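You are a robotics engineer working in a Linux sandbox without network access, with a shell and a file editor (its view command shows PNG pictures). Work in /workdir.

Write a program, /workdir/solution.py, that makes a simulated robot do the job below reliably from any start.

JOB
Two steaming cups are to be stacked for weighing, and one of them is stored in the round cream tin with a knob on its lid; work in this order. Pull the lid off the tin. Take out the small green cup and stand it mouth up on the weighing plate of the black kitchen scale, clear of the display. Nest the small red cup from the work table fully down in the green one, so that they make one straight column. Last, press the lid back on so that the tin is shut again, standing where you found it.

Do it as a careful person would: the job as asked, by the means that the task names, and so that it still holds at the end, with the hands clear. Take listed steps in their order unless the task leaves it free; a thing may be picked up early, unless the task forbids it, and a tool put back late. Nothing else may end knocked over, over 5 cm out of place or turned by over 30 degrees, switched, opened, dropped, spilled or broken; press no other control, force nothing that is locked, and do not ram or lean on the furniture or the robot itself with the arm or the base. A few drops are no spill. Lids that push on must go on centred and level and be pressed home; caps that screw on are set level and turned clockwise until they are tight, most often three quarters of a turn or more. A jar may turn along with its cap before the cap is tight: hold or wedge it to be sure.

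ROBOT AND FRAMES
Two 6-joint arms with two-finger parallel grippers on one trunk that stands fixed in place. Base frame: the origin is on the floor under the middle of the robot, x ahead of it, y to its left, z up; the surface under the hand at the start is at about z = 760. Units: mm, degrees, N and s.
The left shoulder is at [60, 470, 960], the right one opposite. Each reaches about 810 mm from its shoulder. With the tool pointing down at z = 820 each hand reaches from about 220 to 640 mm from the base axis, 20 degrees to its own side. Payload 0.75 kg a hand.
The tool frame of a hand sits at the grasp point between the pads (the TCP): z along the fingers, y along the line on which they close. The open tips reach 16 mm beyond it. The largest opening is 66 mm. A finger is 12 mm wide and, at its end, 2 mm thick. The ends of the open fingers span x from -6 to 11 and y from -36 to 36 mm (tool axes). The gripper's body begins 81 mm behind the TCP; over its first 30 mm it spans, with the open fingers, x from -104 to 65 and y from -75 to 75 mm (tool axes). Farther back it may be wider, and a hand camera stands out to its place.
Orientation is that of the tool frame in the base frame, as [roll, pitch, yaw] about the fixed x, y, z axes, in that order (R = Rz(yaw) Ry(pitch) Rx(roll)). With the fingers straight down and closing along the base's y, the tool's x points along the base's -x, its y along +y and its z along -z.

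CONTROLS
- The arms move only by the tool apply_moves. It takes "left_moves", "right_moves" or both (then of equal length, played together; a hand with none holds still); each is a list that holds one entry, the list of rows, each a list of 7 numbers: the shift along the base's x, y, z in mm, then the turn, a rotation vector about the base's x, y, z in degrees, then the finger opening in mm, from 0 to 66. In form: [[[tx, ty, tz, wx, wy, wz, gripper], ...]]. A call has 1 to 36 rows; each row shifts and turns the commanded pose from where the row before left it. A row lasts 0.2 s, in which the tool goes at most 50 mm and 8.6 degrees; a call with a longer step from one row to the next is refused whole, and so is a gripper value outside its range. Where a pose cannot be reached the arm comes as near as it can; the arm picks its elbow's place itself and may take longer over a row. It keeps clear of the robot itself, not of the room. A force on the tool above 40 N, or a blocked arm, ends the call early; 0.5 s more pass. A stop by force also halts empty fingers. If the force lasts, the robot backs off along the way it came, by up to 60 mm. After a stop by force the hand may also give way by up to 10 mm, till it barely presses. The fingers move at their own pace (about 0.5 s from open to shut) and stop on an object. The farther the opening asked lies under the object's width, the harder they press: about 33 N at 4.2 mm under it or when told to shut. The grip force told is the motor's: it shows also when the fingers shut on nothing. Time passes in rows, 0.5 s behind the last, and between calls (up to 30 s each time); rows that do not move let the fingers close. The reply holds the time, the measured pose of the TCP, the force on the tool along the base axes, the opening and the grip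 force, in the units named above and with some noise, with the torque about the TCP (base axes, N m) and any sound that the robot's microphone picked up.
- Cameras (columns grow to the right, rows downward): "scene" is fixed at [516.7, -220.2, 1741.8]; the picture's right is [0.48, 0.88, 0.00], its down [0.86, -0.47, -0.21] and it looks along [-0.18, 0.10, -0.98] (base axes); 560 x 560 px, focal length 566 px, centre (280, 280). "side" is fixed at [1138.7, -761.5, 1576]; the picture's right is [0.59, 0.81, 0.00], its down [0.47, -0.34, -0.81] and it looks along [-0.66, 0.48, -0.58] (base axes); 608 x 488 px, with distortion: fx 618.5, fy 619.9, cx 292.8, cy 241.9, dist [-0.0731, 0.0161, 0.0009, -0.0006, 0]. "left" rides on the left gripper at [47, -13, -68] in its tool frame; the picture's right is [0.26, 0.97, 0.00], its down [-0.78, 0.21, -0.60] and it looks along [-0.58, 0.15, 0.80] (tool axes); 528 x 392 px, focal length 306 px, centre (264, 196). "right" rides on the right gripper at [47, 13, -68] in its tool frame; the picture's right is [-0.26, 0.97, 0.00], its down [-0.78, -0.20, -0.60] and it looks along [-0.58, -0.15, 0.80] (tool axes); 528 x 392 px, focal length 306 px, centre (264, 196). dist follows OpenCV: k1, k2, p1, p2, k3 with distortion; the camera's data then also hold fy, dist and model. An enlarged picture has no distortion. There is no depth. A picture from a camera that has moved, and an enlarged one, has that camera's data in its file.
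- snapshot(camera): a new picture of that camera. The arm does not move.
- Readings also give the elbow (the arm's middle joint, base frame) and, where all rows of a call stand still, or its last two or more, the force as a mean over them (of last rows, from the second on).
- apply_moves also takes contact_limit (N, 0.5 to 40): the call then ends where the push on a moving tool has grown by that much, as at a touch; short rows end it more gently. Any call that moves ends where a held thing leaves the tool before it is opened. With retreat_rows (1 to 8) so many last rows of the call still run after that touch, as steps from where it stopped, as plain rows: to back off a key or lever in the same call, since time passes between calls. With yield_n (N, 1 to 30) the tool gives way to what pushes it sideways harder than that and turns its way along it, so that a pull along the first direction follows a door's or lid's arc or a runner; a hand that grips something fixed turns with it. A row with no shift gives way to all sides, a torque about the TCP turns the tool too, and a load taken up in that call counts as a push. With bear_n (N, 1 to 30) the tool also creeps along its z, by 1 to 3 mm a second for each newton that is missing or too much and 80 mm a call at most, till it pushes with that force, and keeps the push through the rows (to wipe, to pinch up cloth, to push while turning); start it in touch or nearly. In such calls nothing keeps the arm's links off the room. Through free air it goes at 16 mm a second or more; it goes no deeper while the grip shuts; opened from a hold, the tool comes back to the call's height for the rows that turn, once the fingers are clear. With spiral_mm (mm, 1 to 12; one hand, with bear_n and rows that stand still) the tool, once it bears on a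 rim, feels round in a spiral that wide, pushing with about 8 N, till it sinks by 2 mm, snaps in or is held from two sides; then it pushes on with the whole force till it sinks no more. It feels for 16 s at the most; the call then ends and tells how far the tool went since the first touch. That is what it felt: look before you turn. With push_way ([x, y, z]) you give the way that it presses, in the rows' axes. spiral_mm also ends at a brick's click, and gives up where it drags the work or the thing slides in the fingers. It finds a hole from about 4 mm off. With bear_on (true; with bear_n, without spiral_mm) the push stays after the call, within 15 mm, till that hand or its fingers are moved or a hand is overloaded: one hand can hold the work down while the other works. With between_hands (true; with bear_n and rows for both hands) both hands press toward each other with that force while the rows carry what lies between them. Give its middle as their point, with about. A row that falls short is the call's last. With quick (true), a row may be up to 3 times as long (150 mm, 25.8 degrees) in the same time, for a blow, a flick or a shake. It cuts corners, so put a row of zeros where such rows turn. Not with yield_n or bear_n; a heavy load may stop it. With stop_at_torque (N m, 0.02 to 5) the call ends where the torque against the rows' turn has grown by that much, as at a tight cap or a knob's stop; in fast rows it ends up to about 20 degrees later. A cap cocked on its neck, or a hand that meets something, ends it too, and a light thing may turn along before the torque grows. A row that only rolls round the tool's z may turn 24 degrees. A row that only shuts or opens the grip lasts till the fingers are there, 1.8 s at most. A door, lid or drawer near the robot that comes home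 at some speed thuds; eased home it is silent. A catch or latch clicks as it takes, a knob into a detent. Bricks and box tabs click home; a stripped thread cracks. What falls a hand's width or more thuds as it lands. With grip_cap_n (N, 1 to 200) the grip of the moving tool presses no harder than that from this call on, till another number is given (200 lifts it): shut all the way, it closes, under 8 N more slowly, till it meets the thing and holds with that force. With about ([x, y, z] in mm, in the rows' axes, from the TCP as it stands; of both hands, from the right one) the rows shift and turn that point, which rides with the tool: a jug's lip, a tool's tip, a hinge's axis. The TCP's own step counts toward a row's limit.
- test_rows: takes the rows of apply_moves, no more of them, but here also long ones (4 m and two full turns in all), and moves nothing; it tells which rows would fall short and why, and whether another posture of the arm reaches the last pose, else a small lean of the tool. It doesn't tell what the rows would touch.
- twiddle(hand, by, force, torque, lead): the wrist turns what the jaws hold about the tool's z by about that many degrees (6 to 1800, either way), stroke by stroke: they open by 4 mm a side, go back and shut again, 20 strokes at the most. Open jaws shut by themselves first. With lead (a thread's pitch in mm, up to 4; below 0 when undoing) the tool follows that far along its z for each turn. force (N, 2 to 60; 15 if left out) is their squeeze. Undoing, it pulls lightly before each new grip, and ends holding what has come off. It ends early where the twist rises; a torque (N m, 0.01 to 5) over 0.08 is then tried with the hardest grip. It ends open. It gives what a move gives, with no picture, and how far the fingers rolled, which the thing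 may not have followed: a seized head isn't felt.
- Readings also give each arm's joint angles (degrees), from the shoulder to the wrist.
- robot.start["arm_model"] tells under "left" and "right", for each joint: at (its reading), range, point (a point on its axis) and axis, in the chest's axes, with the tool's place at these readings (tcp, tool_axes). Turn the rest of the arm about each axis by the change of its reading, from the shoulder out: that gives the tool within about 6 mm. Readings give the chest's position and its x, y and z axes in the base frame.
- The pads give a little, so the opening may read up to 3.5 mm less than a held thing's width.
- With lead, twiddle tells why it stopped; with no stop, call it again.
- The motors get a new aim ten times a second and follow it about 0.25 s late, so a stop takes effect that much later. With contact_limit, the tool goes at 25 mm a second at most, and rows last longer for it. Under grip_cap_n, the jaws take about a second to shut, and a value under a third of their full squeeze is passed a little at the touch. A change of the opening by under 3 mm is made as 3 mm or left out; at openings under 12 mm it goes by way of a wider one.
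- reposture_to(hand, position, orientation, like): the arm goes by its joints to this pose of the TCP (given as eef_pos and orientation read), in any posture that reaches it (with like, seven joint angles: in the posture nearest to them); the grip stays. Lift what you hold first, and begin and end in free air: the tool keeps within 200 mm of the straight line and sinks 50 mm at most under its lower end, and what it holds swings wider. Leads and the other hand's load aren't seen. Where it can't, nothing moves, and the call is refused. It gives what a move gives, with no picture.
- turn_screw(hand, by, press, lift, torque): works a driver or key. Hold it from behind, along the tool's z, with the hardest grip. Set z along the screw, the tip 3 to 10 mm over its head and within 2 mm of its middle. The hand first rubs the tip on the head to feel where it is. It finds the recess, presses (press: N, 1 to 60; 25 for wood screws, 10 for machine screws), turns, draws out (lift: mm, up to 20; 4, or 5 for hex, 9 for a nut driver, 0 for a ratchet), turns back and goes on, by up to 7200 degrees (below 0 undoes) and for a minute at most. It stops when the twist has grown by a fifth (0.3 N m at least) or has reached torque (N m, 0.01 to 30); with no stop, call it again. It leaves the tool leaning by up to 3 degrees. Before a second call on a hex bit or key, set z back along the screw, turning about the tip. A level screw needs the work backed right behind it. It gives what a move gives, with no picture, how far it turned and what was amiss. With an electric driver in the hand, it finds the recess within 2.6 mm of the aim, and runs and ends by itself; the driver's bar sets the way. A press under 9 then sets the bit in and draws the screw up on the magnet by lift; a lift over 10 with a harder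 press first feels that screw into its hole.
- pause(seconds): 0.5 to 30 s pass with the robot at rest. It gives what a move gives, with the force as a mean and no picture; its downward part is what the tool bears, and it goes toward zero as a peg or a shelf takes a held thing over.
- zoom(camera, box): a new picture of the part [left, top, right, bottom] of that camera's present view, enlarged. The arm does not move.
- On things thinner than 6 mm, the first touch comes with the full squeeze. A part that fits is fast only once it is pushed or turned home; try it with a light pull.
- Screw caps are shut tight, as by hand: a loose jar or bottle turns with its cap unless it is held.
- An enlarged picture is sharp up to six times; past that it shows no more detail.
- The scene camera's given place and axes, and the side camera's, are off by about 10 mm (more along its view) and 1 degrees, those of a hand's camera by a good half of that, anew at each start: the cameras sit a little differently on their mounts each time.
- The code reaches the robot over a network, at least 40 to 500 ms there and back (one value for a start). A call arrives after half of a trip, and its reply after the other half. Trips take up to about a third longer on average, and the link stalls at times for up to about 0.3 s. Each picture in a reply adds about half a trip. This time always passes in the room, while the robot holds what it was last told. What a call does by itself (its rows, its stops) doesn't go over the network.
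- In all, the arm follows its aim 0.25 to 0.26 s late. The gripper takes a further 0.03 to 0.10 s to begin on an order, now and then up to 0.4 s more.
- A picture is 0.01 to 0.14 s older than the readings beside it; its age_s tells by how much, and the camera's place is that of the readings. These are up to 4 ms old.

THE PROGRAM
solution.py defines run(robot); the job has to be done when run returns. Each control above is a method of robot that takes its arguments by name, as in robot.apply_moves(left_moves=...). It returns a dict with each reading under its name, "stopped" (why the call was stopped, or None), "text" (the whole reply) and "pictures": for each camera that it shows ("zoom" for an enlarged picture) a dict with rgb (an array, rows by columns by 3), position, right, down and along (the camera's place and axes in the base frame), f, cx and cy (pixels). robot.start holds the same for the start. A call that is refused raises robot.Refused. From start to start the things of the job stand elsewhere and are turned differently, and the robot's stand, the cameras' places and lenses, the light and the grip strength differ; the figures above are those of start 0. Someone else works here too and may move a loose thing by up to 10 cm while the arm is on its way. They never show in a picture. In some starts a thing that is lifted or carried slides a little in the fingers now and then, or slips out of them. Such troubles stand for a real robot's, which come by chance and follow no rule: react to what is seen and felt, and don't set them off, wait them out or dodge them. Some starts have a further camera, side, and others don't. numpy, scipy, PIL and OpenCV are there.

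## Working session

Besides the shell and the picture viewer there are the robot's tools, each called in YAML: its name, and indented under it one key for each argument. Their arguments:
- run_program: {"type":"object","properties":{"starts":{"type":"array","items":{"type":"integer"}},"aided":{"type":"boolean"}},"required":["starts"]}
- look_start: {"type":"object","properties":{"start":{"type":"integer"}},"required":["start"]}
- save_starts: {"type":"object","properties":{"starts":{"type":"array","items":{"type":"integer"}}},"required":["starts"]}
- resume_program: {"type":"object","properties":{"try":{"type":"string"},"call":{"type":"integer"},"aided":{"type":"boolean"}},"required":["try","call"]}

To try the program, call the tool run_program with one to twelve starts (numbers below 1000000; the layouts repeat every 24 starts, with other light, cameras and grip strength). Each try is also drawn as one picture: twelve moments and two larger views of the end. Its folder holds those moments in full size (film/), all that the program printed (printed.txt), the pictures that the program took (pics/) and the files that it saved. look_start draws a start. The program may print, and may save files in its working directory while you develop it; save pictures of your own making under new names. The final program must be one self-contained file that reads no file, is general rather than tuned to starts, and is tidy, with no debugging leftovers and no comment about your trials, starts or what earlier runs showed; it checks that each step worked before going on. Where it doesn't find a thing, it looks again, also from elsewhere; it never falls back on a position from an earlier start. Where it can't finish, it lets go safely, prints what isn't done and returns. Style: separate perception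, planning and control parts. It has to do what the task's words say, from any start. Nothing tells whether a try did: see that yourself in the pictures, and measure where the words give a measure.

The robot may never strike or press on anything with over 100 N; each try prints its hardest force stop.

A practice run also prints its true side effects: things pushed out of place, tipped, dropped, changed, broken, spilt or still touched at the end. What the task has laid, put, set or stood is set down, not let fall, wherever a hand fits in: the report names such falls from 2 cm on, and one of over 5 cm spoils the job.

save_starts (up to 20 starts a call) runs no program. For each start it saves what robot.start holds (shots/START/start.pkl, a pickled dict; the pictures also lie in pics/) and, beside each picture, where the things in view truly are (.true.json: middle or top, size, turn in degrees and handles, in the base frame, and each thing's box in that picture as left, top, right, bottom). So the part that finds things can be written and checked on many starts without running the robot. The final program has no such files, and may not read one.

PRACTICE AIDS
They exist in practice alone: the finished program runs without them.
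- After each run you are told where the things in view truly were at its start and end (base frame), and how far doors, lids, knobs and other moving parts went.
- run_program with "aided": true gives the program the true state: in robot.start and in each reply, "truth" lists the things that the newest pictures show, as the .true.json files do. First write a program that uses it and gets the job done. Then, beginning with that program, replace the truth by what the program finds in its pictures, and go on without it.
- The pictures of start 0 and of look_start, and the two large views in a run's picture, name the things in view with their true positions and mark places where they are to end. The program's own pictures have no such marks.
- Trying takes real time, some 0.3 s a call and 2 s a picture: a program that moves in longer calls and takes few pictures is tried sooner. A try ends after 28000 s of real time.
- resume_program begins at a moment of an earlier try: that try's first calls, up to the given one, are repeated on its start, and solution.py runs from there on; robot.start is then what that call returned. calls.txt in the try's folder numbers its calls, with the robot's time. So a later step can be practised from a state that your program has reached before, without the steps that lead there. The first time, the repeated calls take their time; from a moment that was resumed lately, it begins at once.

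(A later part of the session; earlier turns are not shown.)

View /workdir/view/a.png

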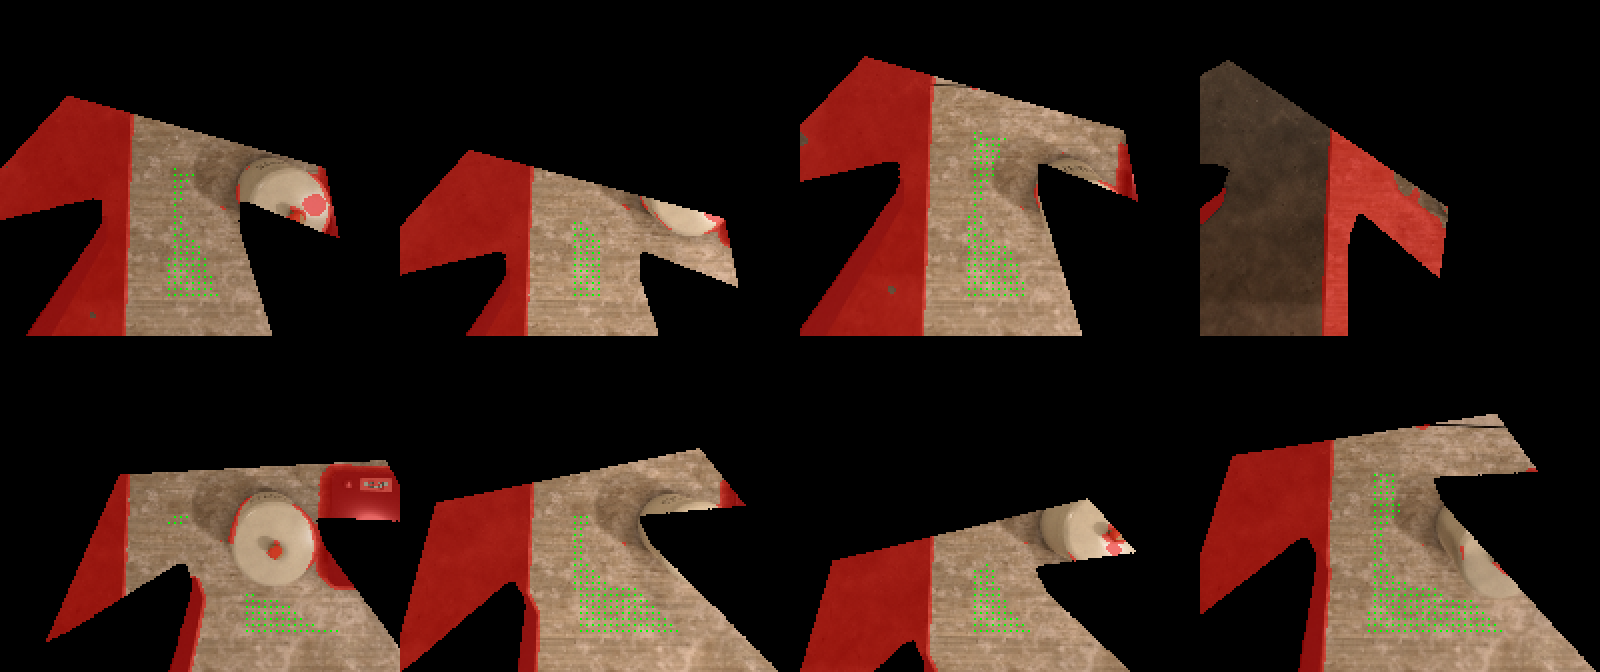

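run_program:
  starts: [330,336,337,338,339,340,341,342,343,344,345,346]

```text
start 330: the program ran to its end; ended at 217 s after 166 calls; force stops 0; side effects: none; picture: runs/047_start330/film.png
truly, at the start (base frame, mm): sample tin middle [500.0, -324.0, 800.0], turned -90.0 degrees; kitchen scale pan top [518.0, -124.0, 778.0], turned -90.0 degrees; steaming cup middle [459.0, 85.0, 775.0], turned 161.0 degrees; lid middle [500.0, -324.0, 848.0], turned -90.0 degrees; kitchen scale tare button middle [414.0, -179.0, 779.0], slid to -0.0 (shut 0.0, open 2.0); kitchen scale middle [500.0, -124.0, 769.0], turned -90.0 degrees
truly, at the end (base frame, mm): sample tin middle [503.0, -324.0, 800.0], turned -90.0 degrees; steaming cup middle [517.0, -117.0, 793.0], turned -103.0 degrees; kitchen scale pan top [518.0, -124.0, 778.0], turned -90.0 degrees; steaming cup middle [517.0, -117.0, 805.0], turned 101.0 degrees; cup top [517.0, -117.0, 782.0], turned -103.0 degrees; lid middle [503.0, -324.0, 848.0], turned -90.0 degrees; kitchen scale tare button middle [414.0, -179.0, 779.0], slid to -0.0 (shut 0.0, open 2.0)
truly, parts that move: kitchen scale tare button slides from 0 (shut) to 2 (open) mm: -0 at the start, -0 to -0 on the way, -0 at the end; dial turns from 0 (shut) to 355 (open) degrees: 0 at the start, 0 to 0 on the way, 0 at the end
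The job is done.

start 336: the program ran to its end; ended at 216 s after 168 calls; force stops 0; side effects: none; picture: runs/047_start336/film.png
truly, at the start (base frame, mm): sample tin middle [526.0, -360.0, 800.0], turned -90.0 degrees; kitchen scale pan top [544.0, -160.0, 778.0], turned -90.0 degrees; steaming cup middle [403.0, 39.0, 775.0], turned -106.0 degrees; kitchen scale tare button middle [440.0, -215.0, 779.0], slid to -0.0 (shut 0.0, open 2.0); lid middle [526.0, -360.0, 848.0], turned -90.0 degrees; kitchen scale middle [526.0, -160.0, 769.0], turned -90.0 degrees; raw noodle nest middle [317.0, 255.0, 769.0]; raw noodle nest middle [257.0, 313.0, 769.0]; noodle press plunger middle [439.0, 328.0, 800.0], turned -127.0 degrees; noodle press barrel middle [405.0, 355.0, 799.0], turned -127.0 degrees
truly, at the end (base frame, mm): sample tin middle [529.0, -360.0, 800.0], turned -91.0 degrees; steaming cup middle [545.0, -157.0, 793.0], turned -88.0 degrees; kitchen scale pan top [544.0, -160.0, 778.0], turned -90.0 degrees; steaming cup middle [545.0, -157.0, 805.0], turned -151.0 degrees; cup top [545.0, -157.0, 782.0], turned -88.0 degrees; die cap middle [370.0, 382.0, 797.0], turned -127.0 degrees; raw noodle nest middle [340.0, 472.0, 770.0]; raw noodle nest middle [273.0, 414.0, 769.0]; raw noodle nest middle [351.0, 377.0, 768.0]; raw noodle nest middle [432.0, 471.0, 770.0]; noodle press barrel middle [405.0, 355.0, 799.0], turned -127.0 degrees; mesh steaming mat middle [355.0, 356.0, 767.0], its own corners [[271.0, 507.0, 774.0], [219.0, 244.0, 774.0], [489.0, 262.0, 765.0], [493.0, 494.0, 773.0]], 100% lying open; lid middle [529.0, -360.0, 847.0], turned -89.0 degrees; bamboo tray middle [376.0, 349.0, 765.0], turned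 -57.0 degrees; raw noodle nest middle [257.0, 313.0, 769.0]; noodle press plunger middle [439.0, 328.0, 800.0], turned -127.0 degrees
truly, parts that move: kitchen scale tare button slides from 0 (shut) to 2 (open) mm: -0 at the start, -0 to -0 on the way, -0 at the end
The job is done.

start 337: the program ran to its end; ended at 254 s after 186 calls; force stops 0; side effects: none; picture: runs/047_start337/film.png
truly, at the start (base frame, mm): sample tin middle [546.0, -360.0, 800.0], turned -90.0 degrees; kitchen scale pan top [564.0, -160.0, 778.0], turned -90.0 degrees; steaming cup middle [495.0, 14.0, 775.0], turned -45.0 degrees; lid middle [546.0, -360.0, 848.0], turned -90.0 degrees; kitchen scale tare button middle [460.0, -215.0, 779.0], slid to -0.0 (shut 0.0, open 2.0); kitchen scale middle [546.0, -160.0, 769.0], turned -90.0 degrees; raw noodle nest middle [317.0, 255.0, 769.0]; noodle press plunger middle [439.0, 328.0, 800.0], turned -127.0 degrees; noodle press barrel middle [405.0, 355.0, 799.0], turned -127.0 degrees; raw noodle nest middle [257.0, 313.0, 769.0]; bamboo tray middle [376.0, 349.0, 765.0], turned -57.0 degrees; mesh steaming mat middle [355.0, 356.0, 767.0], its own corners [[271.0, 507.0, 774.0], [219.0, 244.0, 774.0], [489.0, 262.0, 765.0], [493.0, 494.0, 773.0]], 100% lying open
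truly, at the end (base frame, mm): sample tin middle [549.0, -361.0, 800.0], turned -90.0 degrees; steaming cup middle [564.0, -166.0, 793.0], turned -81.0 degrees; kitchen scale pan top [564.0, -160.0, 778.0], turned -90.0 degrees; steaming cup middle [564.0, -166.0, 804.0], turned -30.0 degrees; cup top [564.0, -166.0, 782.0], turned -81.0 degrees; mesh steaming mat middle [355.0, 356.0, 767.0], its own corners [[271.0, 507.0, 774.0], [219.0, 244.0, 774.0], [489.0, 262.0, 765.0], [493.0, 494.0, 773.0]], 100% lying open; noodle press barrel middle [405.0, 355.0, 799.0], turned -127.0 degrees; bamboo tray middle [376.0, 349.0, 765.0], turned -57.0 degrees; lid middle [549.0, -361.0, 848.0], turned -89.0 degrees; raw noodle nest middle [257.0, 313.0, 769.0]; noodle press plunger middle [439.0, 328.0, 800.0], turned -127.0 degrees; raw noodle nest middle [317.0, 255.0, 769.0]; kitchen scale tare button middle [460.0, -215.0, 779.0], slid to -0.0 (shut 0.0, open 2.0)
truly, parts that move: kitchen scale tare button slides from 0 (shut) to 2 (open) mm: -0 at the start, -0 to -0 on the way, -0 at the end; dial turns from 0 (shut) to 355 (open) degrees: 0 at the start, 0 to 0 on the way, 0 at the end
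Setback: the red cup is not where it was seen
The job is done.

start 338: the program ran to its end; ended at 234 s after 172 calls; force stops 0; side effects: none; picture: runs/047_start338/film.png
truly, at the start (base frame, mm): sample tin middle [450.0, -245.0, 800.0], turned -90.0 degrees; kitchen scale pan top [468.0, -45.0, 778.0], turned -90.0 degrees; steaming cup middle [513.0, 185.0, 775.0], turned 84.0 degrees; lid middle [450.0, -245.0, 848.0], turned -90.0 degrees; kitchen scale tare button middle [364.0, -100.0, 779.0], slid to -0.0 (shut 0.0, open 2.0); kitchen scale middle [450.0, -45.0, 769.0], turned -90.0 degrees
truly, at the end (base frame, mm): sample tin middle [452.0, -244.0, 800.0], turned -90.0 degrees; steaming cup middle [469.0, -58.0, 793.0], turned -119.0 degrees; kitchen scale pan top [468.0, -45.0, 778.0], turned -90.0 degrees; steaming cup middle [469.0, -58.0, 804.0], turned 93.0 degrees; cup top [469.0, -58.0, 782.0], turned -119.0 degrees; die cap middle [370.0, 582.0, 797.0], turned -127.0 degrees; noodle press barrel middle [405.0, 555.0, 799.0], turned -127.0 degrees; raw noodle nest middle [317.0, 455.0, 769.0]; raw noodle nest middle [257.0, 513.0, 769.0]; noodle press plunger middle [440.0, 528.0, 800.0], turned -127.0 degrees; mesh steaming mat middle [355.0, 556.0, 767.0], its own corners [[271.0, 707.0, 774.0], [219.0, 444.0, 774.0], [490.0, 462.0, 765.0], [494.0, 694.0, 773.0]], 100% lying open; raw noodle nest middle [351.0, 577.0, 768.0]; bamboo tray middle [376.0, 549.0, 765.0], turned -57.0 degrees; raw noodle nest middle [273.0, 614.0, 769.0]; lid middle [452.0, -244.0, 848.0], turned -90.0 degrees; raw noodle nest middle [340.0, 672.0, 770.0]
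truly, parts that move: kitchen scale tare button slides from 0 (shut) to 2 (open) mm: -0 at the start, -0 to -0 on the way, -0 at the end
Setback: the red cup is not where it was seen
The job is done.

start 339: the program ran to its end; ended at 302 s after 193 calls; force stops 0; side effects: none; picture: runs/047_start339/film.png
truly, at the start (base frame, mm): sample tin middle [338.0, -110.0, 800.0], turned -90.0 degrees; kitchen scale pan top [356.0, 90.0, 778.0], turned -90.0 degrees; steaming cup middle [314.0, 236.0, 775.0], turned 65.0 degrees; kitchen scale middle [338.0, 90.0, 769.0], turned -90.0 degrees; kitchen scale tare button middle [252.0, 35.0, 779.0], slid to -0.0 (shut 0.0, open 2.0); lid middle [338.0, -110.0, 848.0], turned -90.0 degrees; raw noodle nest middle [317.0, 505.0, 769.0]
truly, at the end (base frame, mm): sample tin middle [346.0, -101.0, 800.0], turned -92.0 degrees; steaming cup middle [363.0, 92.0, 793.0], turned -9.0 degrees; kitchen scale pan top [356.0, 90.0, 778.0], turned -90.0 degrees; steaming cup middle [362.0, 92.0, 805.0], turned 60.0 degrees; cup top [363.0, 92.0, 782.0], turned -9.0 degrees; raw noodle nest middle [317.0, 505.0, 769.0]; noodle press barrel middle [405.0, 605.0, 799.0], turned -127.0 degrees; raw noodle nest middle [257.0, 563.0, 769.0]; die cap middle [370.0, 632.0, 797.0], turned -127.0 degrees; noodle press plunger middle [439.0, 578.0, 800.0], turned -127.0 degrees; mesh steaming mat middle [355.0, 606.0, 767.0], its own corners [[271.0, 757.0, 774.0], [219.0, 494.0, 774.0], [489.0, 512.0, 765.0], [493.0, 744.0, 773.0]], 100% lying open; bamboo tray middle [376.0, 599.0, 765.0], turned -57.0 degrees; raw noodle nest middle [351.0, 627.0, 768.0]; raw noodle nest middle [273.0, 664.0, 769.0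]; raw noodle nest middle [340.0, 722.0, 770.0]; raw noodle nest middle [432.0, 721.0, 770.0]
truly, parts that move: kitchen scale tare button slides from 0 (shut) to 2 (open) mm: -0 at the start, -0 to -0 on the way, -0 at the end; dial turns from 0 (shut) to 355 (open) degrees: 0 at the start, 0 to 0 on the way, 0 at the end
Setback: the red cup is not where it was seen
The job is done.

start 340: the program ran to its end; ended at 221 s after 171 calls; force stops 0; side effects: none; picture: runs/047_start340/film.png
truly, at the start (base frame, mm): sample tin middle [411.0, -160.0, 800.0], turned -90.0 degrees; kitchen scale pan top [429.0, 40.0, 778.0], turned -90.0 degrees; steaming cup middle [470.0, 184.0, 775.0], turned -154.0 degrees; lid middle [411.0, -160.0, 848.0], turned -90.0 degrees; kitchen scale tare button middle [325.0, -15.0, 779.0], slid to -0.0 (shut 0.0, open 2.0); kitchen scale middle [411.0, 40.0, 769.0], turned -90.0 degrees; raw noodle nest middle [367.0, 455.0, 769.0]
truly, at the end (base frame, mm): sample tin middle [412.0, -158.0, 800.0], turned -90.0 degrees; steaming cup middle [431.0, 43.0, 793.0], turned -117.0 degrees; kitchen scale pan top [429.0, 40.0, 778.0], turned -90.0 degrees; steaming cup middle [431.0, 43.0, 803.0], turned -126.0 degrees; cup top [431.0, 43.0, 782.0], turned -117.0 degrees; raw noodle nest middle [307.0, 513.0, 769.0]; raw noodle nest middle [367.0, 455.0, 769.0]; die cap middle [420.0, 582.0, 797.0], turned -127.0 degrees; noodle press barrel middle [455.0, 555.0, 799.0], turned -127.0 degrees; raw noodle nest middle [323.0, 614.0, 769.0]; raw noodle nest middle [401.0, 577.0, 768.0]; mesh steaming mat middle [405.0, 556.0, 767.0], its own corners [[321.0, 707.0, 774.0], [269.0, 444.0, 774.0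], [540.0, 462.0, 765.0], [544.0, 694.0, 773.0]], 100% lying open; bamboo tray middle [426.0, 549.0, 765.0], turned -57.0 degrees; noodle press plunger middle [490.0, 528.0, 800.0], turned -127.0 degrees; raw noodle nest middle [390.0, 672.0, 770.0]; lid middle [411.0, -158.0, 847.0], turned -92.0 degrees
truly, parts that move: kitchen scale tare button slides from 0 (shut) to 2 (open) mm: -0 at the start, -0 to -0 on the way, -0 at the end; dial turns from 0 (shut) to 355 (open) degrees: 0 at the start, 0 to 0 on the way, 0 at the end
The job is done.

start 341: the program ran to its end; ended at 267 s after 173 calls; force stops 0; side effects: none; picture: runs/047_start341/film.png
truly, at the start (base frame, mm): sample tin middle [450.0, -126.0, 800.0], turned -90.0 degrees; kitchen scale pan top [468.0, 74.0, 778.0], turned -90.0 degrees; steaming cup middle [432.0, 214.0, 775.0], turned 150.0 degrees; lid middle [450.0, -126.0, 848.0], turned -90.0 degrees; kitchen scale tare button middle [364.0, 19.0, 779.0], slid to -0.0 (shut 0.0, open 2.0); kitchen scale middle [450.0, 74.0, 769.0], turned -90.0 degrees; raw noodle nest middle [317.0, 455.0, 769.0]
truly, at the end (base frame, mm): sample tin middle [452.0, -124.0, 800.0], turned -91.0 degrees; steaming cup middle [471.0, 65.0, 793.0], turned -128.0 degrees; kitchen scale pan top [468.0, 74.0, 778.0], turned -90.0 degrees; steaming cup middle [471.0, 65.0, 804.0], turned -177.0 degrees; cup top [471.0, 65.0, 782.0], turned -128.0 degrees; die cap middle [370.0, 582.0, 797.0], turned -127.0 degrees; noodle press barrel middle [405.0, 555.0, 799.0], turned -127.0 degrees; raw noodle nest middle [317.0, 455.0, 769.0]; raw noodle nest middle [257.0, 513.0, 769.0]; noodle press plunger middle [440.0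, 528.0, 800.0], turned -127.0 degrees; raw noodle nest middle [351.0, 577.0, 768.0]; mesh steaming mat middle [355.0, 556.0, 767.0], its own corners [[271.0, 707.0, 774.0], [219.0, 444.0, 774.0], [490.0, 462.0, 765.0], [494.0, 694.0, 773.0]], 100% lying open; bamboo tray middle [376.0, 549.0, 765.0], turned -57.0 degrees; raw noodle nest middle [273.0, 614.0, 769.0]; raw noodle nest middle [340.0, 672.0, 770.0]; raw noodle nest middle [433.0, 671.0, 770.0]
truly, parts that move: kitchen scale tare button slides from 0 (shut) to 2 (open) mm: -0 at the start, -0 to -0 on the way, -0 at the end; dial turns from 0 (shut) to 355 (open) degrees: 0 at the start, 0 to 0 on the way, 0 at the end
The job is done.

start 342: the program ran to its end; ended at 224 s after 165 calls; force stops 0; side effects: none; picture: runs/047_start342/film.png
truly, at the start (base frame, mm): sample tin middle [378.0, -110.0, 800.0], turned -90.0 degrees; kitchen scale pan top [396.0, 90.0, 778.0], turned -90.0 degrees; steaming cup middle [257.0, 229.0, 775.0], turned -152.0 degrees; lid middle [378.0, -110.0, 848.0], turned -90.0 degrees; kitchen scale tare button middle [292.0, 35.0, 779.0], slid to -0.0 (shut 0.0, open 2.0); kitchen scale middle [378.0, 90.0, 769.0], turned -90.0 degrees; dial middle [768.0, -220.0, 808.0], turned to 0.0 degrees (shut 0.0, open 355.0)
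truly, at the end (base frame, mm): sample tin middle [380.0, -107.0, 800.0], turned -90.0 degrees; steaming cup middle [405.0, 86.0, 793.0], turned -143.0 degrees; kitchen scale pan top [396.0, 90.0, 778.0], turned -90.0 degrees; steaming cup middle [405.0, 86.0, 804.0], turned -138.0 degrees; cup top [405.0, 86.0, 782.0], turned -143.0 degrees; raw noodle nest middle [317.0, 505.0, 769.0]; noodle press barrel middle [405.0, 605.0, 799.0], turned -127.0 degrees; raw noodle nest middle [257.0, 563.0, 769.0]; die cap middle [370.0, 632.0, 797.0], turned -127.0 degrees; noodle press plunger middle [440.0, 578.0, 800.0], turned -127.0 degrees; mesh steaming mat middle [355.0, 606.0, 767.0], its own corners [[271.0, 757.0, 774.0], [219.0, 494.0, 774.0], [490.0, 512.0, 765.0], [494.0, 744.0, 773.0]], 100% lying open; bamboo tray middle [376.0, 599.0, 765.0], turned -57.0 degrees; raw noodle nest middle [351.0, 627.0, 768.0]
truly, parts that move: kitchen scale tare button slides from 0 (shut) to 2 (open) mm: -0 at the start, -0 to -0 on the way, -0 at the end; dial turns from 0 (shut) to 355 (open) degrees: 0 at the start, 0 to 0 on the way, 0 at the end
The job is done.

start 343: the program ran to its end; ended at 227 s after 170 calls; force stops 0; side effects: none; picture: runs/047_start343/film.png
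truly, at the start (base frame, mm): sample tin middle [420.0, -160.0, 800.0], turned -90.0 degrees; kitchen scale pan top [438.0, 40.0, 778.0], turned -90.0 degrees; steaming cup middle [261.0, 182.0, 775.0], turned 37.0 degrees; kitchen scale tare button middle [334.0, -15.0, 779.0], slid to -0.0 (shut 0.0, open 2.0); kitchen scale middle [420.0, 40.0, 769.0], turned -90.0 degrees; lid middle [420.0, -160.0, 848.0], turned -90.0 degrees; raw noodle nest middle [317.0, 455.0, 769.0]
truly, at the end (base frame, mm): sample tin middle [422.0, -160.0, 800.0], turned -90.0 degrees; steaming cup middle [445.0, 35.0, 793.0], turned -100.0 degrees; kitchen scale pan top [438.0, 40.0, 778.0], turned -90.0 degrees; steaming cup middle [445.0, 35.0, 804.0], turned 84.0 degrees; cup top [445.0, 35.0, 782.0], turned -100.0 degrees; die cap middle [370.0, 582.0, 797.0], turned -127.0 degrees; noodle press barrel middle [405.0, 555.0, 799.0], turned -127.0 degrees; raw noodle nest middle [317.0, 455.0, 769.0]; raw noodle nest middle [257.0, 513.0, 769.0]; noodle press plunger middle [439.0, 528.0, 800.0], turned -127.0 degrees; raw noodle nest middle [351.0, 577.0, 768.0]; mesh steaming mat middle [355.0, 556.0, 767.0], its own corners [[271.0, 707.0, 774.0], [219.0, 444.0, 774.0], [489.0, 462.0, 765.0], [493.0, 694.0, 773.0]], 100% lying open; bamboo tray middle [376.0, 549.0, 765.0], turned -57.0 degrees; raw noodle nest middle [273.0, 614.0, 769.0]; raw noodle nest middle [340.0, 672.0, 770.0]; raw noodle nest middle [432.0, 671.0, 770.0]
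truly, parts that move: kitchen scale tare button slides from 0 (shut) to 2 (open) mm: -0 at the start, -0 to -0 on the way, -0 at the end; dial turns from 0 (shut) to 355 (open) degrees: 0 at the start, 0 to 0 on the way, 0 at the end
The job is done.

start 344: the program ran to its end; ended at 218 s after 164 calls; force stops 0; side effects: none; picture: runs/047_start344/film.png
truly, at the start (base frame, mm): sample tin middle [450.0, -277.0, 800.0], turned -90.0 degrees; kitchen scale pan top [468.0, -77.0, 778.0], turned -90.0 degrees; steaming cup middle [502.0, 91.0, 775.0], turned 150.0 degrees; lid middle [450.0, -277.0, 848.0], turned -90.0 degrees; kitchen scale tare button middle [364.0, -132.0, 779.0], slid to -0.0 (shut 0.0, open 2.0); kitchen scale middle [450.0, -77.0, 769.0], turned -90.0 degrees
truly, at the end (base frame, mm): sample tin middle [457.0, -272.0, 800.0], turned -89.0 degrees; steaming cup middle [469.0, -69.0, 793.0], turned -60.0 degrees; kitchen scale pan top [468.0, -77.0, 778.0], turned -90.0 degrees; steaming cup middle [469.0, -69.0, 805.0], turned -172.0 degrees; cup top [469.0, -69.0, 782.0], turned -60.0 degrees; die cap middle [370.0, 582.0, 797.0], turned -127.0 degrees; noodle press barrel middle [405.0, 555.0, 799.0], turned -127.0 degrees; raw noodle nest middle [317.0, 455.0, 769.0]; raw noodle nest middle [257.0, 513.0, 769.0]; noodle press plunger middle [440.0, 528.0, 800.0], turned -127.0 degrees; raw noodle nest middle [351.0, 577.0, 768.0]; mesh steaming mat middle [355.0, 556.0, 767.0], its own corners [[271.0, 707.0, 774.0], [219.0, 444.0, 774.0], [490.0, 462.0, 765.0], [494.0, 694.0, 773.0]], 100% lying open; bamboo tray middle [376.0, 549.0, 765.0], turned -57.0 degrees; raw noodle nest middle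 [273.0, 614.0, 769.0]; lid middle [457.0, -271.0, 847.0], turned -91.0 degrees; raw noodle nest middle [340.0, 672.0, 770.0]
truly, parts that move: kitchen scale tare button slides from 0 (shut) to 2 (open) mm: -0 at the start, -0 to -0 on the way, -0 at the end
The job is done.

start 345: the program ran to its end; ended at 339 s after 186 calls; force stops 0; side effects: none; picture: runs/047_start345/film.png
truly, at the start (base frame, mm): sample tin middle [328.0, -160.0, 800.0], turned -90.0 degrees; kitchen scale pan top [346.0, 40.0, 778.0], turned -90.0 degrees; steaming cup middle [315.0, 175.0, 775.0], turned 99.0 degrees; lid middle [328.0, -160.0, 848.0], turned -90.0 degrees; kitchen scale middle [328.0, 40.0, 769.0], turned -90.0 degrees; kitchen scale tare button middle [242.0, -15.0, 779.0], slid to -0.0 (shut 0.0, open 2.0); dial middle [718.0, -270.0, 808.0], turned to 0.0 degrees (shut 0.0, open 355.0); kitchen timer middle [718.0, -270.0, 777.0], turned -90.0 degrees; raw noodle nest middle [367.0, 455.0, 769.0]
truly, at the end (base frame, mm): sample tin middle [328.0, -158.0, 800.0], turned -90.0 degrees; steaming cup middle [345.0, 39.0, 793.0], turned -60.0 degrees; kitchen scale pan top [346.0, 40.0, 778.0], turned -90.0 degrees; steaming cup middle [345.0, 38.0, 805.0], turned 95.0 degrees; cup top [345.0, 39.0, 782.0], turned -60.0 degrees; raw noodle nest middle [307.0, 513.0, 769.0]; die cap middle [420.0, 582.0, 797.0], turned -127.0 degrees; raw noodle nest middle [367.0, 455.0, 769.0]; noodle press barrel middle [455.0, 555.0, 799.0], turned -127.0 degrees; raw noodle nest middle [323.0, 614.0, 769.0]; raw noodle nest middle [401.0, 577.0, 768.0]; mesh steaming mat middle [405.0, 556.0, 767.0], its own corners [[321.0, 707.0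, 774.0], [269.0, 444.0, 774.0], [539.0, 462.0, 765.0], [543.0, 694.0, 773.0]], 100% lying open; bamboo tray middle [426.0, 549.0, 765.0], turned -57.0 degrees; noodle press plunger middle [489.0, 528.0, 800.0], turned -127.0 degrees; lid middle [328.0, -158.0, 848.0], turned -91.0 degrees
truly, parts that move: kitchen scale tare button slides from 0 (shut) to 2 (open) mm: -0 at the start, -0 to -0 on the way, -0 at the end; dial turns from 0 (shut) to 355 (open) degrees: 0 at the start, 0 to 0 on the way, 0 at the end
Setback: the red cup is not where it was seen
The job is done.

start 346: the program ran to its end; ended at 213 s after 164 calls; force stops 0; side effects: none; picture: runs/047_start346/film.png
truly, at the start (base frame, mm): sample tin middle [450.0, -294.0, 800.0], turned -90.0 degrees; kitchen scale pan top [468.0, -94.0, 778.0], turned -90.0 degrees; steaming cup middle [318.0, 148.0, 775.0], turned 56.0 degrees; lid middle [450.0, -294.0, 848.0], turned -90.0 degrees; kitchen scale middle [450.0, -94.0, 769.0], turned -90.0 degrees; kitchen scale tare button middle [364.0, -149.0, 779.0], slid to -0.0 (shut 0.0, open 2.0)
truly, at the end (base frame, mm): sample tin middle [452.0, -293.0, 800.0], turned -90.0 degrees; steaming cup middle [478.0, -92.0, 793.0], turned -73.0 degrees; kitchen scale pan top [468.0, -94.0, 778.0], turned -90.0 degrees; steaming cup middle [478.0, -92.0, 804.0], turned -15.0 degrees; cup top [478.0, -92.0, 782.0], turned -73.0 degrees; raw noodle nest middle [317.0, 505.0, 769.0]; noodle press barrel middle [405.0, 605.0, 799.0], turned -127.0 degrees; raw noodle nest middle [257.0, 563.0, 769.0]; die cap middle [370.0, 632.0, 797.0], turned -127.0 degrees; noodle press plunger middle [439.0, 578.0, 800.0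], turned -127.0 degrees; lid middle [452.0, -293.0, 848.0], turned -89.0 degrees; mesh steaming mat middle [355.0, 606.0, 767.0], its own corners [[271.0, 757.0, 774.0], [219.0, 494.0, 774.0], [489.0, 512.0, 765.0], [493.0, 744.0, 773.0]], 100% lying open; bamboo tray middle [376.0, 599.0, 765.0], turned -57.0 degrees; raw noodle nest middle [351.0, 627.0, 768.0]; raw noodle nest middle [273.0, 664.0, 769.0]; raw noodle nest middle [340.0, 722.0, 770.0]
truly, parts that move: kitchen scale tare button slides from 0 (shut) to 2 (open) mm: -0 at the start, -0 to -0 on the way, -0 at the end; dial turns from 0 (shut) to 355 (open) degrees: 0 at the start, 0 to 0 on the way, 0 at the end
The job is done.
```

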